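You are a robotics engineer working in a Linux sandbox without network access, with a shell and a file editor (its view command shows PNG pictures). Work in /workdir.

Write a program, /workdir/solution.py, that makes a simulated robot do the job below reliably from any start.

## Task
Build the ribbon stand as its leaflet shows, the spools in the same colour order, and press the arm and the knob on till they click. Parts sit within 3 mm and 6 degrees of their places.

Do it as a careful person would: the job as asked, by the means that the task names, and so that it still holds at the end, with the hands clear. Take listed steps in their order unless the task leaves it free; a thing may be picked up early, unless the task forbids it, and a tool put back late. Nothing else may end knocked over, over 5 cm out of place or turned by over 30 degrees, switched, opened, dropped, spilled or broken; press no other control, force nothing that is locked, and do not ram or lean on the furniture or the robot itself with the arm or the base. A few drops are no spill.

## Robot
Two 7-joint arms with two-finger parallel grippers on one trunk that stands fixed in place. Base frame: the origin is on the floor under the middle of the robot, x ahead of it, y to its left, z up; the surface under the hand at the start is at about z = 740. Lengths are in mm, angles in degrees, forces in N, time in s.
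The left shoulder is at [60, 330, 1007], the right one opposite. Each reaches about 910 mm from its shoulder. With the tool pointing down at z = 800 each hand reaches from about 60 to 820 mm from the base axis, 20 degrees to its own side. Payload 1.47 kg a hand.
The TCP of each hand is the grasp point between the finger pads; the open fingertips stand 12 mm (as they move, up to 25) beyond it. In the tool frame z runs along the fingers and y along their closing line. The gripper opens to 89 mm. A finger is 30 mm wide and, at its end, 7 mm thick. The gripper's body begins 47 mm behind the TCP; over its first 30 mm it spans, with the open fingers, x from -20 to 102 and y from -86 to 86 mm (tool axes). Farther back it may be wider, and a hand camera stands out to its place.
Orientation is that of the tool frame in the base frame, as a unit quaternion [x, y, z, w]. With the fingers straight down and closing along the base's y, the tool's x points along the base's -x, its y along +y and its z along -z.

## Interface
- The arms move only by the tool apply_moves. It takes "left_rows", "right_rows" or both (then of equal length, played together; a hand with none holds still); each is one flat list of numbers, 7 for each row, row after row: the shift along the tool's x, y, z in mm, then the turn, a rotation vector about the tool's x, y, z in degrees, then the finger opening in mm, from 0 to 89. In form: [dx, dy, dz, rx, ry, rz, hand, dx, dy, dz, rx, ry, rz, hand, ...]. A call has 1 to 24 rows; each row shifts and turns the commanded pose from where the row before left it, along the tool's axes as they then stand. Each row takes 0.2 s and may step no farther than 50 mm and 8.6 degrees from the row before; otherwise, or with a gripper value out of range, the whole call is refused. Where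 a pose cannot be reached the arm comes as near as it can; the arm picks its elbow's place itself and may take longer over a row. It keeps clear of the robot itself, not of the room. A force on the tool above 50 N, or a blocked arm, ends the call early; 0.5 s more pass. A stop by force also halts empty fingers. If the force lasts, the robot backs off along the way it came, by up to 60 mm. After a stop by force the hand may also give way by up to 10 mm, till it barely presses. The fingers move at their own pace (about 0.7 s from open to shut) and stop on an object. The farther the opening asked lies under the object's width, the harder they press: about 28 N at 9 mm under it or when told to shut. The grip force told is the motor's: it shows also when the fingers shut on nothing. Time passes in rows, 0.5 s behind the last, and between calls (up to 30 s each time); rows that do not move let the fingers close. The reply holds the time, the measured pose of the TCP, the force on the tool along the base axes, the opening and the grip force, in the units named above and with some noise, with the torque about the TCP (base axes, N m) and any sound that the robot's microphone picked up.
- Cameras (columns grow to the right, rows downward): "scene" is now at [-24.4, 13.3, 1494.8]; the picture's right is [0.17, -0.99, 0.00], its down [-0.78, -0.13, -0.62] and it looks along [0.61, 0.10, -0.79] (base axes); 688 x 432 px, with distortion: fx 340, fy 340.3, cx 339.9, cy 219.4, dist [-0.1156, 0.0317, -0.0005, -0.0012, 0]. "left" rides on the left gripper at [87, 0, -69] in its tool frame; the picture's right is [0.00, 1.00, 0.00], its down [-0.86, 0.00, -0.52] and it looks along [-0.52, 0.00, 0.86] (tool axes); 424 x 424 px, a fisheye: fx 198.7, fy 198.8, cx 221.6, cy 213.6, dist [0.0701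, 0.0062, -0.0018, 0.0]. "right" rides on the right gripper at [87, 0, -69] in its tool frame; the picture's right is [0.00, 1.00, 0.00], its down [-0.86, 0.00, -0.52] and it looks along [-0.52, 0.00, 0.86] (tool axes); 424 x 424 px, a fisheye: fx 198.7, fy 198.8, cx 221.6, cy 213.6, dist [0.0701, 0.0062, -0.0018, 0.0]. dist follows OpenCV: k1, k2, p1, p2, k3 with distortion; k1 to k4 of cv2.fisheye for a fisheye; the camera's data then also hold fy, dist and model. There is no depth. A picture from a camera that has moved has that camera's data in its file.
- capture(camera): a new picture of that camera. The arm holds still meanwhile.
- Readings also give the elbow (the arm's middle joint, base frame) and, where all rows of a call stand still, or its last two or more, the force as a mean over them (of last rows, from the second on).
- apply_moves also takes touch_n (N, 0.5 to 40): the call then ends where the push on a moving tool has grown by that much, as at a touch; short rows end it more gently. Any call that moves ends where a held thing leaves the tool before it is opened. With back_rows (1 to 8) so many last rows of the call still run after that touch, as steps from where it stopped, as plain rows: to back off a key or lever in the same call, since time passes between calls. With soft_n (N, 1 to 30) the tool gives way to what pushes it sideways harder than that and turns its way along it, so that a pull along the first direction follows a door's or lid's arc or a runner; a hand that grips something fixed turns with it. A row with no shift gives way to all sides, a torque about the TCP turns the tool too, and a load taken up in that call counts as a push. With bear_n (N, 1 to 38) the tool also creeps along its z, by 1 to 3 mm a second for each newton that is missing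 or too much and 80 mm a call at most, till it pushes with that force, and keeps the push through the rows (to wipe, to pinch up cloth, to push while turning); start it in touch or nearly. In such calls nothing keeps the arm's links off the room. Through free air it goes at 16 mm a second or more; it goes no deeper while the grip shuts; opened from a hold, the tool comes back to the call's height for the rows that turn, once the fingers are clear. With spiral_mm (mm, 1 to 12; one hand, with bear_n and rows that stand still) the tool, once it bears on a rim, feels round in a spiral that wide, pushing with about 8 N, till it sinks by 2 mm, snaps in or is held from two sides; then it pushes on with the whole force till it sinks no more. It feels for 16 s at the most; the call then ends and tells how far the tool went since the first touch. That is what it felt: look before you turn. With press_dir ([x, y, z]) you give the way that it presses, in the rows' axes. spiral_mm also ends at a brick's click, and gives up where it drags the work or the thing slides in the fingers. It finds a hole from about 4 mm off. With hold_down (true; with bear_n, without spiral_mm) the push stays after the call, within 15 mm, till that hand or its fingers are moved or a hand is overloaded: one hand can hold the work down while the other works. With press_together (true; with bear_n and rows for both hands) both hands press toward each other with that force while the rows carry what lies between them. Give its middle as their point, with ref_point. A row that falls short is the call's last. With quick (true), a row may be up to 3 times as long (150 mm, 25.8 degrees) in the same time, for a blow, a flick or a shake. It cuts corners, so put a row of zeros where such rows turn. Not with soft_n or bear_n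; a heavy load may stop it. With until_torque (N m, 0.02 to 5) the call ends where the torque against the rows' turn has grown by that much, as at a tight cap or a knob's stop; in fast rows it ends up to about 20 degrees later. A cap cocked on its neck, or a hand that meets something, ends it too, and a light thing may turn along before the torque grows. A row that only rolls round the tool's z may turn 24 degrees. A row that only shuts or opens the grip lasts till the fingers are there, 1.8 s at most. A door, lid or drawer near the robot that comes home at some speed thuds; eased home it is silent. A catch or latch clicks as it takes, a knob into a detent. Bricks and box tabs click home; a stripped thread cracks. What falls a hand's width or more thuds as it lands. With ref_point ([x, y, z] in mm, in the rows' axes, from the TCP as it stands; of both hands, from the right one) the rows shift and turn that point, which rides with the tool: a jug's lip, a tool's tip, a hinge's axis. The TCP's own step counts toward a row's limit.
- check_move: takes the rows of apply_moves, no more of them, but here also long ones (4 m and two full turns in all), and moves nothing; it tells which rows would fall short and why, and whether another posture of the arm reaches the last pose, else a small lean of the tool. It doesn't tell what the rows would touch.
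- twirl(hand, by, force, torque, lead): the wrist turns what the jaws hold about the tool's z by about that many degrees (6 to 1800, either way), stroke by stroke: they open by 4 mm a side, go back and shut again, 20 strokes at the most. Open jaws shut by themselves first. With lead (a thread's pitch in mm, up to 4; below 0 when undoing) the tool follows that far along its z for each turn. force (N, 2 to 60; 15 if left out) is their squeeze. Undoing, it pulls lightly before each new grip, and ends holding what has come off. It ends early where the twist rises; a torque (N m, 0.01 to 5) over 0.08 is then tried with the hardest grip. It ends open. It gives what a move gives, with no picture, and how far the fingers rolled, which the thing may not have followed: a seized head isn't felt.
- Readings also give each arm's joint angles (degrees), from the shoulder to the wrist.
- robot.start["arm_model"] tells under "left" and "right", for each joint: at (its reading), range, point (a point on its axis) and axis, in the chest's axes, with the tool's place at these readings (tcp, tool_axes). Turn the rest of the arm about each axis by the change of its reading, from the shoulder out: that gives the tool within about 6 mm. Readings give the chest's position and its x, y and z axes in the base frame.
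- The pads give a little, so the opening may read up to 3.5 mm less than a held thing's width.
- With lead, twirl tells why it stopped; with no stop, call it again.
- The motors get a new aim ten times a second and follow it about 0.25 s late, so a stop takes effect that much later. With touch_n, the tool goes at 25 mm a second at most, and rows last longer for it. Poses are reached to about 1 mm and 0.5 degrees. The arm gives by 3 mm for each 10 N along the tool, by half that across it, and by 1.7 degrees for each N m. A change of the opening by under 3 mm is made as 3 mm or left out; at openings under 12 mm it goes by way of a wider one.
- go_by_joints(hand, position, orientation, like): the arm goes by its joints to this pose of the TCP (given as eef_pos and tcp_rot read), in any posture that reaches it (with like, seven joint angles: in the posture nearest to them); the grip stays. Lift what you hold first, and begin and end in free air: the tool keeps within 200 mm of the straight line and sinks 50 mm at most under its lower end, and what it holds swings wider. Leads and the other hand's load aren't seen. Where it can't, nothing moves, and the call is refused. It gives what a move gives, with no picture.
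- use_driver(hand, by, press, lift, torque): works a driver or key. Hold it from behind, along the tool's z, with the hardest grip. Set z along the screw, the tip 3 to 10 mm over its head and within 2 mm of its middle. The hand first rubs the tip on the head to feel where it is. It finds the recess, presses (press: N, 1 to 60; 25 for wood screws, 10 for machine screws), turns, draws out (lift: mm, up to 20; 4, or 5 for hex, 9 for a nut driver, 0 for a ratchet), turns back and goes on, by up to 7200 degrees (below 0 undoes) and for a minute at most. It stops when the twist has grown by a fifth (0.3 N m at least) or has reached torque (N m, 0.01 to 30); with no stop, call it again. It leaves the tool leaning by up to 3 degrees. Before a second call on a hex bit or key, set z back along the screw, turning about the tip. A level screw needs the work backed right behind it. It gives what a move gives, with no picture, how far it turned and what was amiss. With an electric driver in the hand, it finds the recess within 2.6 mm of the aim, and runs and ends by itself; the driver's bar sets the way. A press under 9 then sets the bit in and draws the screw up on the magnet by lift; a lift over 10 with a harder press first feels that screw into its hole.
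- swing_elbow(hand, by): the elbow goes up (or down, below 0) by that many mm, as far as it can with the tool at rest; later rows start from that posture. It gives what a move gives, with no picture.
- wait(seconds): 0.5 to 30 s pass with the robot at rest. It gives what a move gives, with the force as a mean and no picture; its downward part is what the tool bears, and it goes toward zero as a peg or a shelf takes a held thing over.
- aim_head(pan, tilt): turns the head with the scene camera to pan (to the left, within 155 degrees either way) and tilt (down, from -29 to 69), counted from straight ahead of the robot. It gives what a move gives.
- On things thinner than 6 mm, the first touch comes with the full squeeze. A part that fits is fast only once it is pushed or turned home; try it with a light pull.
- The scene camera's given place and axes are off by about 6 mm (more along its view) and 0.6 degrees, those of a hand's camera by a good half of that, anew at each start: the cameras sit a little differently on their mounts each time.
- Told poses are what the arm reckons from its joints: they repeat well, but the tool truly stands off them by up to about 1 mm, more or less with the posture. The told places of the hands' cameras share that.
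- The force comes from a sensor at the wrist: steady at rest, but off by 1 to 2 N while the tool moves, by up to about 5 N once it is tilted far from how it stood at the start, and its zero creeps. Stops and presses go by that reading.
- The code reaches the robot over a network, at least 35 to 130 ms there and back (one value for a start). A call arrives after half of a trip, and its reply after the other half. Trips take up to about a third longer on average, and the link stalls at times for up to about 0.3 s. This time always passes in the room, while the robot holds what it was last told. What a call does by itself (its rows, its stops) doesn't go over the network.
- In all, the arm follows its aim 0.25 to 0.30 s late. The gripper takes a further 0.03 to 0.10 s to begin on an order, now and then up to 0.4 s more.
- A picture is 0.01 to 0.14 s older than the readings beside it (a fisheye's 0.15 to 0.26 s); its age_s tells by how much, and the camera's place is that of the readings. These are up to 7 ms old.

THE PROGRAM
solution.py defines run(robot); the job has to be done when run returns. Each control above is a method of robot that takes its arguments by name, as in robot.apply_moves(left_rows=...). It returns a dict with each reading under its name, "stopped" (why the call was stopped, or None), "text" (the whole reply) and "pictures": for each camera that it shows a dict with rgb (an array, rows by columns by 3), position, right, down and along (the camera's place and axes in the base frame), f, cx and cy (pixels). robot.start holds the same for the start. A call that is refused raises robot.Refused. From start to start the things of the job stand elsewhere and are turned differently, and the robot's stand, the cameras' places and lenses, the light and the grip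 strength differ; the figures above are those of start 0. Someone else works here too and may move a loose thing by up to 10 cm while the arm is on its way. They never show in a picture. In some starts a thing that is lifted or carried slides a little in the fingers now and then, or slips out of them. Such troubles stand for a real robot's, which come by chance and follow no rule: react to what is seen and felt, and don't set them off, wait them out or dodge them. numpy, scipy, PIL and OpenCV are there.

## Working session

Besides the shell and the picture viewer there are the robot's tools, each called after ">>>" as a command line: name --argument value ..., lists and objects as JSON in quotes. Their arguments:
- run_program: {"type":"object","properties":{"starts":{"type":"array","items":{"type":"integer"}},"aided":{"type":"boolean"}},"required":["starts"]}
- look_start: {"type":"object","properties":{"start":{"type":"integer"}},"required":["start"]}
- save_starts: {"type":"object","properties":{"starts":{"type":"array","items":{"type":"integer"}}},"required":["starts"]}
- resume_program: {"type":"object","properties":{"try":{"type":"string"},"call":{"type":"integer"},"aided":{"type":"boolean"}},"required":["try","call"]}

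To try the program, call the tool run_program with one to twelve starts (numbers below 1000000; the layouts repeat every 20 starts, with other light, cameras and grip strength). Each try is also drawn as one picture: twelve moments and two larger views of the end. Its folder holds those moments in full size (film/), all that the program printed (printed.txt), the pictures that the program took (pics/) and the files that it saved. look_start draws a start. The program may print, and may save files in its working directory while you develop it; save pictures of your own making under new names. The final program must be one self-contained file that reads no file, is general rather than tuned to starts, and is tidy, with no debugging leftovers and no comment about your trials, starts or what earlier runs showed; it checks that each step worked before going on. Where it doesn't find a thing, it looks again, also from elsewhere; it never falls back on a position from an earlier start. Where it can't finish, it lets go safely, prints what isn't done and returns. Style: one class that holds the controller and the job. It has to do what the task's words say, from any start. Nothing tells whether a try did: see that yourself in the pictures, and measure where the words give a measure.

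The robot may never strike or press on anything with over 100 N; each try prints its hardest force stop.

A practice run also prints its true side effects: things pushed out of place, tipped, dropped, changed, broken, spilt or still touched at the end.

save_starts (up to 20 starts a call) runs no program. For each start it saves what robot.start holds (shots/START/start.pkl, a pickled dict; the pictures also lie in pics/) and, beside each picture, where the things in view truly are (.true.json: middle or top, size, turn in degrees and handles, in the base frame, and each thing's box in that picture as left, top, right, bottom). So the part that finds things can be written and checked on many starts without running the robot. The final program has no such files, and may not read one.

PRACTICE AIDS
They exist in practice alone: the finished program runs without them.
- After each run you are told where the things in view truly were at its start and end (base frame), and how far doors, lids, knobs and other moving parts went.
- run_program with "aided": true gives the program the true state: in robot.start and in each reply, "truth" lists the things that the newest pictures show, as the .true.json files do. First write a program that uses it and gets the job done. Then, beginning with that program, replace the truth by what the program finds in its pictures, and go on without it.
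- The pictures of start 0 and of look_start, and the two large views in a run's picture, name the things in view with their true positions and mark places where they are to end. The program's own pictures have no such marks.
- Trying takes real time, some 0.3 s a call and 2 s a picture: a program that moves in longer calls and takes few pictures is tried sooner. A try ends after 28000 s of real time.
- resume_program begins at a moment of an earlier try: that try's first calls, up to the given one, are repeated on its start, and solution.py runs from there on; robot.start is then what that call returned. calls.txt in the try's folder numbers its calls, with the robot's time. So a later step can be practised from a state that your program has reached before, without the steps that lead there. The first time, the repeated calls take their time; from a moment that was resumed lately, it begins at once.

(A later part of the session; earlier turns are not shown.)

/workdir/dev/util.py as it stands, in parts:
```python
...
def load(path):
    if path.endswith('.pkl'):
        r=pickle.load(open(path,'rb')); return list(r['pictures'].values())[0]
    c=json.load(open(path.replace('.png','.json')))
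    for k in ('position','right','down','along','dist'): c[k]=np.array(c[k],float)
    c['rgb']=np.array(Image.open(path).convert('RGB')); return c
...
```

View /workdir/v/a.png

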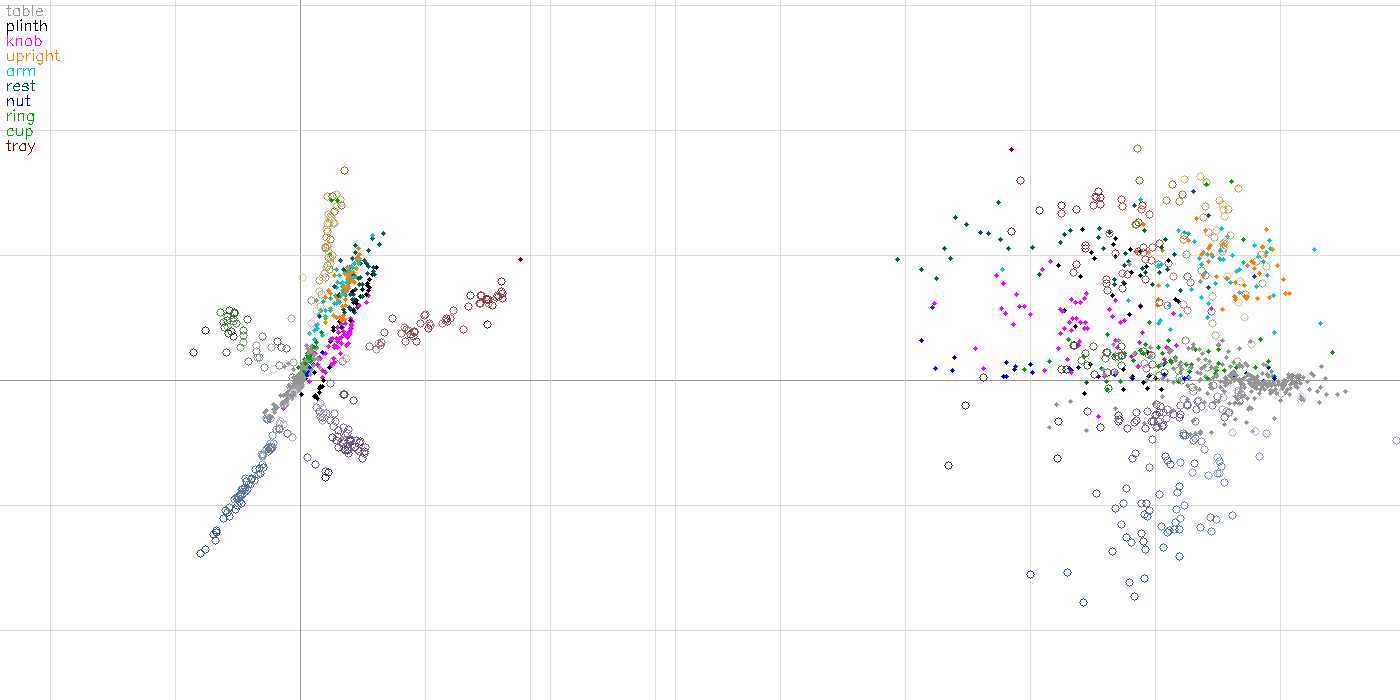

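```bash
cd /workdir; mkdir -p dev/src; cat > dev/src/a_geometry.py <<'EOF'
"""Builds the ribbon stand: upright, arm, five spools in the leaflet's order, knob.

The left hand looks, carries and fits; the right hand backs the upright against
the pushes. Parts are found by fitting edge models to the left hand's pictures.
Lengths are in mm, angles in degrees, forces in N; poses are 4x4 matrices.
"""
from types import SimpleNamespace as Record

import cv2
import numpy as np
from numpy.linalg import inv, norm
from scipy import ndimage
from scipy.optimize import least_squares, linear_sum_assignment
from scipy.spatial import ConvexHull
from scipy.spatial.transform import Rotation

UP = np.array([0.0, 0.0, 1.0])


def unit(v):
    v = np.asarray(v, float)
    return v / (norm(v, axis=-1, keepdims=True) + 1e-12)


def wrap(angle):
    return (angle + 180.0) % 360.0 - 180.0


def bearing(v):
    return np.degrees(np.arctan2(v[1], v[0]))


def between(a, b):
    """The angle between two directions."""
    return np.degrees(np.arccos(np.clip(unit(a) @ unit(b), -1, 1)))


def pose(rotation=np.eye(3), position=(0, 0, 0)):
    result = np.eye(4)
    result[:3, :3] = rotation
    result[:3, 3] = position
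    return result


def shift(x, y, z):
    return pose(position=(x, y, z))


def turn(x, y, z):
    """A turn by a rotation vector."""
    return pose(cv2.Rodrigues(np.radians([float(x), float(y), float(z)]))[0])


def turn_of(frame):
    return Rotation.from_matrix(frame[:3, :3]).as_rotvec(degrees=True)


def apply(frame, points):
    return np.asarray(points, float) @ frame[:3, :3].T + frame[:3, 3]


def tool_pose(point, heading, tilt, at=(0, 0, 0)):
    """The tool with its own point `at` on `point` and its closing line level.

    The camera's side faces `heading`; a positive tilt raises the camera.
    """
    rotation = (turn(0, 0, heading) @ turn(0, -tilt, 0) @ turn(180, 0, 0))[:3, :3]
    return pose(rotation, np.asarray(point, float) - rotation @ np.asarray(at, float))


def tool_angles(tool):
    """Heading and tilt of a tool pose."""
    heading = bearing(tool[:3, 1]) + 90
    ahead = turn(0, 0, heading)[:3, 0]
    return wrap(heading), np.degrees(np.arctan2(tool[:3, 2] @ ahead, -tool[2, 2]))


def ring(radius, z, count=48):
    angles = np.linspace(0, 2 * np.pi, count, endpoint=False)
    return np.column_stack([radius * np.cos(angles), radius * np.sin(angles), np.full(count, float(z))])


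def lathe(*profile):
    """Corners of a round body, from (radius, z) pairs."""
    return np.vstack([ring(radius, z) for radius, z in profile])


def lattice(xs, ys, zs):
    return np.stack(np.meshgrid(xs, ys, zs, indexing="ij"), -1).reshape(-1, 3).astype(float)


def rectangle(x0, x1, y0, y1, z):
    return np.array([[x0, y0, z], [x1, y0, z], [x1, y1, z], [x0, y1, z]], float)


def model(bodies, outlines=(), spacing=2.5):
    """Edge samples of convex bodies and of (polygon, normal) outlines on their faces."""
    edges, solids = [], []
    for corners in bodies:
        hull = ConvexHull(corners)
        normals = hull.equations[:, :3]
        solids.append(np.unique(hull.equations.round(5), axis=0))
        for face, neighbours in enumerate(hull.neighbors):
            for k, other in enumerate(neighbours):
                cosine = normals[face] @ normals[other]
                if face < other and cosine < 0.99999:
                    a, b = corners[np.delete(hull.simplices[face], k)]
                    edges.append((a, b, normals[face], normals[other], cosine < 0.5))
    for polygon, normal in outlines:
        edges += [(a, b, normal, normal, True) for a, b in zip(polygon, np.roll(polygon, 1, 0))]
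    rows = []
    for a, b, first, second, sharp in edges:
        count = max(1, round(norm(b - a) / spacing))
        rows += [np.r_[a + (b - a) * (k + 0.5) / count, (b - a) / count, first, second, sharp] for k in range(count)]
    rows = np.array(rows)
    return Record(points=rows[:, :3], steps=rows[:, 3:6], first=rows[:, 6:9], second=rows[:, 9:12],
                  sharp=rows[:, 12] > 0, solids=solids, bodies=list(bodies), outlines=list(outlines))


def joined(*placed):
    """One model from (model, pose) pairs."""
    return model([apply(frame, body) for part, frame in placed for body in part.bodies],
                 [(apply(frame, polygon), frame[:3, :3] @ normal)
                  for part, frame in placed for polygon, normal in part.outlines])


def behind(solids, eye, points):
    """Which points the convex solids hide from the eye."""
    hidden = np.zeros(len(points), bool)
    for planes in solids:
        start = planes[:, :3] @ eye + planes[:, 3] + 0.25
        rate = (points - eye) @ planes[:, :3].T + 1e-12
        crossing = -start / rate
        entry = np.where(rate < 0, crossing, 0).max(1)
        hidden |= np.maximum(entry, 0) < np.minimum(np.where(rate > 0, crossing, 1).min(1), 1)
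    return hidden


def fingertip(opening):
    """How far the fingertips stand beyond the TCP."""
    return np.sqrt(55.0 ** 2 - (opening / 2 - 9.0) ** 2) - 30.0


def finger_bodies(opening):
    """Corners of both pads and their links, in the tool frame."""
    tip, half = fingertip(opening), opening / 2
    pad = np.vstack([lattice((-15, 15), (half, half + 7.5), [tip]),
                     lattice((-15, 15), (half, half + 10), [tip - 40]),
                     lattice((-9, 9), [half + 22], [tip - 48])])
    link = np.vstack([lattice((-13, 13), (half + 3, half + 27), [tip - 42]),
                      lattice((-19, 19), (half + 3, half + 42), [tip - 68]),
                      lattice((-19, 19), (14, 56), [-85])])
    return [body * [1, side, 1] for body in (pad, link) for side in (1, -1)]


# The plinth's x runs from the socket to the far end. The other parts share the
# axes of the finished stand: z along the arm, x up; their seats lie on that axis.
HUES = {"red": 25, "yellow": 79, "green": 138, "blue": 242, "purple": 305}
SPOOL = model([lathe((28, 0), (28, 20))],
              [(ring(radius, z), side * UP) for radius in (7.5, 16.2) for z, side in ((0, -1), (20, 1))])
MODELS = {
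    "plinth": model([np.vstack([lathe((6, 0), (6, 28))[::3] + corner for corner in rectangle(-89, 89, -39, 39, 0)])],
                    [(rectangle(-76.5, -53.5, -22.5, 22.5, 28), UP)], spacing=3.5),
    "upright": model([np.vstack([lathe((22, -22), (22, 0)), lattice([-88], (-22, 22), (-22, 0))])],
                     [(ring(6.3, 0), UP)]),
    "arm": model([lathe((5, -16), (6, -15), (6, 0)), lathe((10, 0), (10, 5)),
                  lathe((6, 5), (6, 110)), lathe((4, 110), (4, 119.2), (3.3, 120))]),
    "knob": model([lathe((13, 0), (13, 15), (11, 17.5), (6, 19.4), (1, 20))]),
    "rest": model([lattice((-50, 50), (-20, 20), (0, 4))]
                  + [lattice((x - 4, x + 4), (y - 3, y + 3), (4, 21)) for x in (-42, 42) for y in (-10, 10)]),
    **{colour: SPOOL for colour in HUES},
}
UPRIGHT_ON_PLINTH = pose([[0, 0, 1], [0, -1, 0], [1, 0, 0]], (-54, 0, 96))
ARM_ON_REST = pose([[0, 0, 1], [0, -1, 0], [1, 0, 0]], (-58, 0, 20))
TENON, SHOULDER, TIP = 16.0, 110.0, 120.0
FIRST_SPOOL, SPOOL_PITCH = 5.5, 20.5

# The leaflet's frame lies on its foot line under the "from above" panel, x toward its back.
LEAFLET_LEAN = 27.0
PANEL_ON_LEAFLET = turn(0, LEAFLET_LEAN, 0) @ pose([[0, 0, -1], [-1, 0, 0], [0, 1, 0]], (0, 0, 45))
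STRIPES = -35.2 + 14.6 * np.arange(6)
PANEL = model([], [(rectangle(-67, 67, -32, 32, 0), UP), (rectangle(STRIPES[0], STRIPES[-1], -20, 20, 0), UP)])
EOF
cat > dev/src/c_vision.py <<'EOF'

    # ------------------------------------------------------------------ pictures

    def make_view(self, picture):
        camera = pose(Rotation.from_matrix(np.column_stack(
            [picture["right"], picture["down"], picture["along"]])).as_matrix(), picture["position"])
        rgb = np.asarray(picture["rgb"], np.float32)
        fingers = [ConvexHull(body).equations - [0, 0, 0, 0.2] for body in finger_bodies(self.width() + 0.5)]
        return Record(rgb=rgb, smooth=cv2.GaussianBlur(rgb, (0, 0), 0.6), lens=picture, fingers=fingers,
                      tool=camera @ inv(self.told_mount), held=self.held, in_hand=self.in_hand)

    def capture(self):
        return self.make_view(self.robot.capture(camera="left")["pictures"]["left"])

    @staticmethod
    def pixels(lens, points):
        """Fisheye projection of points given in the camera's frame."""
        radius = np.hypot(points[..., 0], points[..., 1]) + 1e-9
        angle = np.arctan2(radius, points[..., 2])
        scale = angle * np.polyval([*np.asarray(lens["dist"])[::-1], 1], np.minimum(angle, 1.5) ** 2) / radius
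        return np.stack([lens["f"] * scale * points[..., 0] + lens["cx"],
                         lens["fy"] * scale * points[..., 1] + lens["cy"]], -1)

    def project(self, view, points):
        return self.pixels(view.lens, apply(inv(view.tool @ self.mount), points))

    @staticmethod
    def sample(image, pixels):
        flat = pixels.reshape(-1, 2).astype(np.float32)
        rows = np.resize(flat, (len(flat) // 1024 + 1, 1024, 2))
        values = cv2.remap(image, rows, None, cv2.INTER_LINEAR, borderMode=cv2.BORDER_REPLICATE)
        return values.reshape(-1, 3)[:len(flat)].reshape(*pixels.shape[:-1], 3)

    def in_sight(self, view, points, blockers=()):
        """Which points show in the picture past the hand and the (solids, pose) blockers."""
        camera = view.tool @ self.mount
        rays = unit(apply(inv(camera), points))
        seen = (rays[:, 2] > 0.55) & (rays[:, 1] < 0.6 * rays[:, 2])
        pixels = self.pixels(view.lens, rays)
        seen &= (pixels > 2).all(1) & (pixels < np.array(view.rgb.shape[1::-1]) - 3).all(1)
        for solids, frame in [(view.fingers, view.tool), *blockers]:
            local = inv(frame)
            seen[seen] = ~behind(solids, apply(local, camera[:3, 3]), apply(local, points[seen]))
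        return seen

    def colours(self, view, points):
        """Colours at those of the points that are in sight."""
        return self.sample(view.smooth, self.project(view, points[self.in_sight(view, points)]))

    def table_white(self, view, centre, radii):
        """The colour of the bare table around a place."""
        colours = self.colours(view, np.vstack([ring(r, self.table) for r in radii]) + [centre[0], centre[1], 0])
        if len(colours) < 8:
            return np.full(3, 170.0)
        return np.median(colours[colours.min(1) >= np.percentile(colours.min(1), 55)], 0) + 1

    @staticmethod
    def tint(colours, white):
        """Hue, saturation and log brightness of colours, relative to a white."""
        red, green, blue = np.moveaxis(np.log(colours / white + 0.05), -1, 0)
        a, b = red - green, (red + green) / 2 - blue
        return np.degrees(np.arctan2(b, a)), np.hypot(a, b), (red + green + blue) / 3

    # ------------------------------------------------------------------ edge fitting

    def match_edges(self, view, shape, frame, reach, blockers):
        """For the visible edge samples of a shape, the picture's edges within `reach` pixels."""
        eye = apply(inv(frame), (view.tool @ self.mount)[:3, 3])
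        rays = unit(eye - shape.points)
        first, second = (rays * shape.first).sum(1), (rays * shape.second).sum(1)
        index = np.flatnonzero((first * second < 0) | (shape.sharp & (np.minimum(first, second) > 0.2)))
        index = index[self.in_sight(view, apply(frame, shape.points[index]), [(shape.solids, frame), *blockers])]
        points = shape.points[index]
        pixels = self.project(view, apply(frame, points))
        along = self.project(view, apply(frame, points + shape.steps[index])) - pixels
        length = np.minimum(norm(along, axis=1), 4.0)
        along = unit(along)
        across = along[:, ::-1] * [1, -1]
        offsets = np.arange(-reach - 1, reach + 1.01, 0.5)
        line = pixels[:, None] + offsets[:, None] * across[:, None]
        profile = sum(self.sample(view.smooth, line + k * along[:, None]) for k in (-1, 0, 1)) / 3
        change = profile[:, 2:] - profile[:, :-2]
        slope = norm(change + 1.5 * (change - change.mean(2, keepdims=True)), axis=2)
        before, middle, after = slope[:, :-2], slope[:, 1:-1], slope[:, 2:]
        contrast = middle / (profile[:, 2:-2].mean(2) + 40)
        strength = contrast ** 2 / (contrast ** 2 + 0.09 ** 2) * ((middle >= before) & (middle > after))
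        merit = strength * contrast ** 0.25 * np.exp(-0.8 * (offsets[2:-2] / reach) ** 2)
        best = (np.arange(len(index)), merit.argmax(1))
        bend = np.minimum(before[best] - 2 * middle[best] + after[best], -1e-3)
        distance = offsets[2:-2][best[1]] + np.clip(0.25 * (before[best] - after[best]) / bend, -0.3, 0.3)
        return Record(points=points, targets=pixels + distance[:, None] * across, across=across,
                      distance=distance, length=length, strength=strength[best])

    def fit(self, views, shape, guess, slack, reaches=(6, 4, 3, 2, 2), pivot=None, in_hand=False, blockers=()):
        """Fits a shape's pose to the pictures; gives the pose and the share of its edges that show.

        `slack` is how far the guess may be off: three shifts and three turns about
        the pivot, in the base's axes or, for a held part, the tool's.
        """
        centre = apply(guess, shape.points.mean(0)) if pivot is None else np.asarray(pivot, float)
        slack = np.asarray(slack, float)

        def placed(x):
            return shift(*(centre + x[:3] * slack[:3])) @ turn(*(x[3:] * slack[3:])) @ shift(*-centre) @ guess

        def in_room(view, x):
            return view.tool @ placed(x) if in_hand else placed(x)

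        def matched(x, reach):
            return [self.match_edges(view, shape, in_room(view, x), reach, [*blockers] + (
                [(MODELS[view.held].solids, view.tool @ view.in_hand)] if view.held and not in_hand else []))
                for view in views]

        def misses(x):
            return np.concatenate([((self.project(view, apply(in_room(view, x), m.points)) - m.targets)
                                    * m.across).sum(1) for view, m in zip(views, matches)])

        x = np.zeros(6)
        for reach in reaches:
            matches = matched(x, reach)
            weight = np.concatenate([m.length * m.strength for m in matches])
            if weight.sum() < 10:
                return guess, 0.0
            miss = misses(x)
            slope = np.column_stack([(misses(x + 0.01 * axis) - miss) / 0.01 for axis in np.eye(6)])
            step = np.zeros(6)
            for spread in (reach, reach / 2, reach / 3, reach / 4, reach / 4):
                trust = 0.3 * weight / (1 + ((miss + slope @ step) / spread) ** 2) ** 1.5
                step = -np.linalg.solve(slope.T @ (trust[:, None] * slope) + np.eye(6), slope.T @ (trust * miss) + x)
            x += step
        matches = matched(x, 2)
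        shown = sum((m.length * m.strength * np.exp(-0.5 * m.distance ** 2)).sum() for m in matches)
        return placed(x), shown / (sum(m.length.sum() for m in matches) + 5)

    def edge_map(self, view, xs, ys, z):
        """Edges of the picture laid on a level plane, as their doubled direction."""
        points = lattice(xs, ys, [z])
        pixels = self.project(view, points).reshape(len(xs), len(ys), 2)
        image = cv2.GaussianBlur(np.log(self.sample(view.smooth, pixels) + 30), (0, 0), 0.7)
        image += 1.5 * (image - image.mean(2, keepdims=True))
        dx, dy = np.gradient(image, axis=(0, 1))
        doubled = ((dx + 1j * dy) ** 2).sum(2) / ((dx ** 2 + dy ** 2).sum(2) + 0.07 ** 2)
        seen = self.in_sight(view, points) & (self.leaflet_height(points) <= 0)
        return (doubled * seen.reshape(doubled.shape)).astype(np.complex64)

    def sweep(self, view, shape, lying, centre, radius, headings, count):
        """The poses on the table at which a shape's top view best fits the picture."""
        points, steps = apply(lying, shape.points), shape.steps @ lying[:3, :3].T
        rays = unit(apply(inv(lying), [0, 0, 2000]) - shape.points)
        first, second = (rays * shape.first).sum(1), (rays * shape.second).sum(1)
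        use = (first * second < 0) | (shape.sharp & (np.minimum(first, second) > 0.2))
        use &= ~behind(shape.solids, apply(inv(lying), [0, 0, 2000]), shape.points)
        run = np.cumsum(norm(steps[:, :2], axis=1) * use)
        index = np.searchsorted(run, (np.arange(70) + 0.5) / 70 * run[-1])
        spots = points[index, 0] + 1j * points[index, 1]
        normals = -np.exp(2j * np.arctan2(steps[index, 1], steps[index, 0]))
        levels = 4 * np.round(points[index, 2] / 4 + 0.01)
        cell, size = 2.0, int(radius) + 1
        border = int(np.abs(spots).max() / cell) + 2
        span = (np.arange(size + 2 * border) - border - (size - 1) / 2) * cell
        maps = {z: self.edge_map(view, centre[0] + span, centre[1] + span, self.table + z) for z in set(levels)}
        scores = np.zeros((len(headings), size, size), np.float32)
        for score, heading in zip(scores, headings):
            spin = np.exp(1j * np.radians(heading))
            for spot, normal, z in zip(spots * spin / cell, normals * spin ** 2, levels):
                i, j = border + round(spot.real), border + round(spot.imag)
                score += (maps[z][i:i + size, j:j + size] * np.complex64(normal.conjugate())).real / len(spots)
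        peaks = np.argwhere((scores == ndimage.maximum_filter(scores, (7, 7, 7), mode="wrap")) & (scores > 0.15))
        peaks = sorted(peaks, key=lambda peak: -scores[tuple(peak)])[:count]
        return [shift(centre[0] + span[border + i], centre[1] + span[border + j], self.table)
                @ turn(0, 0, headings[k]) @ lying for k, i, j in peaks]
EOF
cat > dev/t1.py <<'EOF'
import sys,glob,pickle,time; sys.path.insert(0,'dev')
import util
src=open('dev/src/a_geometry.py').read()+'''
class V:
    def __init__(s):
        s.told_mount=pose(np.column_stack([[0,1,0],[-0.85717,0,-0.51504],[-0.51504,0,0.85717]]),(87,0,-69)); s.mount=s.told_mount.copy(); s.table=740.; s.held=None; s.in_hand=None
    def width(s): return 88.8
    def leaflet_height(s,p): return p[:,0]*0-1
'''+open('dev/src/c_vision.py').read()
exec(src)
def draw(v,view,shape,T,im,k=3):
    m=v.match_edges(view,shape,T,2,[])
    for p,d,s in zip(v.project(view,apply(T,m.points)),m.distance,m.strength):
        cv2.circle(im,tuple(((p+.5)*k-.5).round().astype(int)),0,(0,255,0) if abs(d)<.8 and s>.4 else (255,0,0),-1)
if __name__=='__main__':
    v=V()
    r=pickle.load(open('runs/013_start15/v3.pkl','rb')); view=v.make_view(r['pictures']['left'])
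    r=pickle.load(open('runs/013_start15/v4.pkl','rb')); view2=v.make_view(r['pictures']['left'])
    AR=joined((MODELS['arm'],ARM_ON_REST),(MODELS['rest'],np.eye(4)))
    for n,shape,ly,hd,cnt,vw in [('spool',SPOOL,np.eye(4),[0],8,view),('plinth',MODELS['plinth'],np.eye(4),np.arange(0,360,4),4,view),('upright',MODELS['upright'],shift(33,0,22),np.arange(0,360,5),4,view),('arm',AR,np.eye(4),np.arange(0,360,4),4,view2),('knob',MODELS['knob'],np.eye(4),[0],12,view)]:
        t=time.time(); c=v.sweep(vw,shape,ly,(420,170),360,hd,cnt); t1=time.time()
        for g in c:
            T,sc=v.fit([vw],shape,g,[5,5,.01,.01,.01,5],reaches=(3,2,2))
            print(n,T[:3,3].round(1),round(bearing(T[:3,0]),1),round(sc,2))
        print(t1-t,time.time()-t1)
EOF
python3 dev/t1.py
```

```text
spool [519.2 418.7 740. ] -0.0 0.82
spool [297.9 250.4 740. ] 0.0 0.86
spool [529.3 329.7 740. ] -0.0 0.86
spool [365.9 461.3 740. ] -0.0 0.81
spool [406.  346.6 740. ] -0.1 0.78
spool [ 345.2 -137.1  740. ] 0.0 0.3
spool [611.7  73.1 740. ] 0.0 0.39
spool [608.9  32.5 740. ] -0.0 0.36
0.2854952812194824 0.053675174713134766
plinth [464.9  -3.2 740. ] 56.0 0.83
plinth [464.8  -3.4 740. ] -124.0 0.65
plinth [490.2  34.2 740. ] -124.2 0.42
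plinth [442.8 -36.3 740. ] 56.2 0.38
1.7660706043243408 0.03137612342834473
upright [402.  250.8 762. ] 114.3 0.75
upright [615.1   2.2 762. ] -90.0 0.5
upright [615.2  71.5 762. ] 89.8 0.49
upright [429.8 189.3 762. ] -65.1 0.5
1.2936828136444092 0.03246140480041504
arm [293.9  12.6 740. ] -57.7 0.71
arm [293.5  13.3 740. ] 122.1 0.64
arm [298.    6.1 740. ] 122.4 0.56
arm [285.7  26.  740. ] -58.5 0.56
2.523629665374756 0.07962727546691895
knob [293.1 254.4 740. ] 0.0 0.64
knob [519.1 426.  740. ] -0.0 0.6
knob [362.  468.7 740. ] 0.0 0.57
knob [532.7 333.9 740. ] 0.0 0.62
knob [405.5 353.1 740. ] -0.0 0.65
knob [492.  503.4 740. ] 0.0 0.75
knob [610.1  70.9 740. ] -0.0 0.38
knob [636.4 204.5 740. ] -0.0 0.59
knob [767.4 162.6 740. ] -0.0 0.4
knob [628.  160.9 740. ] -0.0 0.59
knob [601.  308.3 740. ] -0.0 0.41
knob [629.5 170.1 740. ] 0.0 0.58
0.15506482124328613 0.06221818923950195
```

```bash
cd /workdir && ls -la . dev dev/src runs | head -120
```

```text
.:
total 40
drwxr-xr-x  8 agent agent 4096 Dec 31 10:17 .
drwxr-xr-x 22 root  root  4096 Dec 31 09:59 ..
drwxr-xr-x  3 agent agent 4096 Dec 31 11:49 dev
drwxr-xr-x  2 agent agent 4096 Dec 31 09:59 pics
drwxr-xr-x 21 agent agent 4096 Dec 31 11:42 runs
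drwxr-xr-x 22 agent agent 4096 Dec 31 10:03 shots
-rw-r--r--  1 agent agent 2992 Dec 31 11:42 solution.py
drwxr-xr-x  3 agent agent 4096 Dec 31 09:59 start0
drwxr-xr-x  2 agent agent 4096 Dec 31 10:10 v

dev:
total 36
drwxr-xr-x 3 agent agent 4096 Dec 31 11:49 .
drwxr-xr-x 8 agent agent 4096 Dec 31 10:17 ..
-rw-r--r-- 1 agent agent 2165 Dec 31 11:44 colours.py
-rw-r--r-- 1 agent agent 2013 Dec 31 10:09 lib0.py
-rw-r--r-- 1 agent agent 2375 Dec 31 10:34 lib1.py
-rw-r--r-- 1 agent agent  487 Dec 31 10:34 show.py
drwxr-xr-x 2 agent agent 4096 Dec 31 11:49 src
-rw-r--r-- 1 agent agent 1602 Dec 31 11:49 t1.py
-rw-r--r-- 1 agent agent 1508 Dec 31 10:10 util.py

dev/src:
total 28
drwxr-xr-x 2 agent agent  4096 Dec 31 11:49 .
drwxr-xr-x 3 agent agent  4096 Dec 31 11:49 ..
-rw-r--r-- 1 agent agent  7395 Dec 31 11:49 a_geometry.py
-rw-r--r-- 1 agent agent 10226 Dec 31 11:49 c_vision.py

runs:
total 84
drwxr-xr-x 21 agent agent 4096 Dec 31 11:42 .
drwxr-xr-x  8 agent agent 4096 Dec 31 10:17 ..
drwxr-xr-x  3 agent agent 4096 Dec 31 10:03 002_start1
drwxr-xr-x  4 agent agent 4096 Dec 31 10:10 003_start1
drwxr-xr-x  4 agent agent 4096 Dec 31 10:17 004_start1
drwxr-xr-x  4 agent agent 4096 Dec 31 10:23 005_start1
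drwxr-xr-x  4 agent agent 4096 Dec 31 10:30 006_start1
drwxr-xr-x  4 agent agent 4096 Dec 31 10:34 007_start1
drwxr-xr-x  4 agent agent 4096 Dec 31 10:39 008_start1
drwxr-xr-x  4 agent agent 4096 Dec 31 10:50 009_start1
drwxr-xr-x  4 agent agent 4096 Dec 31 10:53 010_start1
drwxr-xr-x  4 agent agent 4096 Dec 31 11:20 011_start1
drwxr-xr-x  4 agent agent 4096 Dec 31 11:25 012_start1
drwxr-xr-x  4 agent agent 4096 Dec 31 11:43 013_start0
drwxr-xr-x  4 agent agent 4096 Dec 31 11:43 013_start11
drwxr-xr-x  4 agent agent 4096 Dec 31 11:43 013_start12
drwxr-xr-x  4 agent agent 4096 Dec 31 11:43 013_start15
drwxr-xr-x  4 agent agent 4096 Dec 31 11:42 013_start16
drwxr-xr-x  4 agent agent 4096 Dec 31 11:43 013_start17
drwxr-xr-x  4 agent agent 4096 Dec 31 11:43 013_start4
drwxr-xr-x  4 agent agent 4096 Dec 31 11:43 013_start7
```

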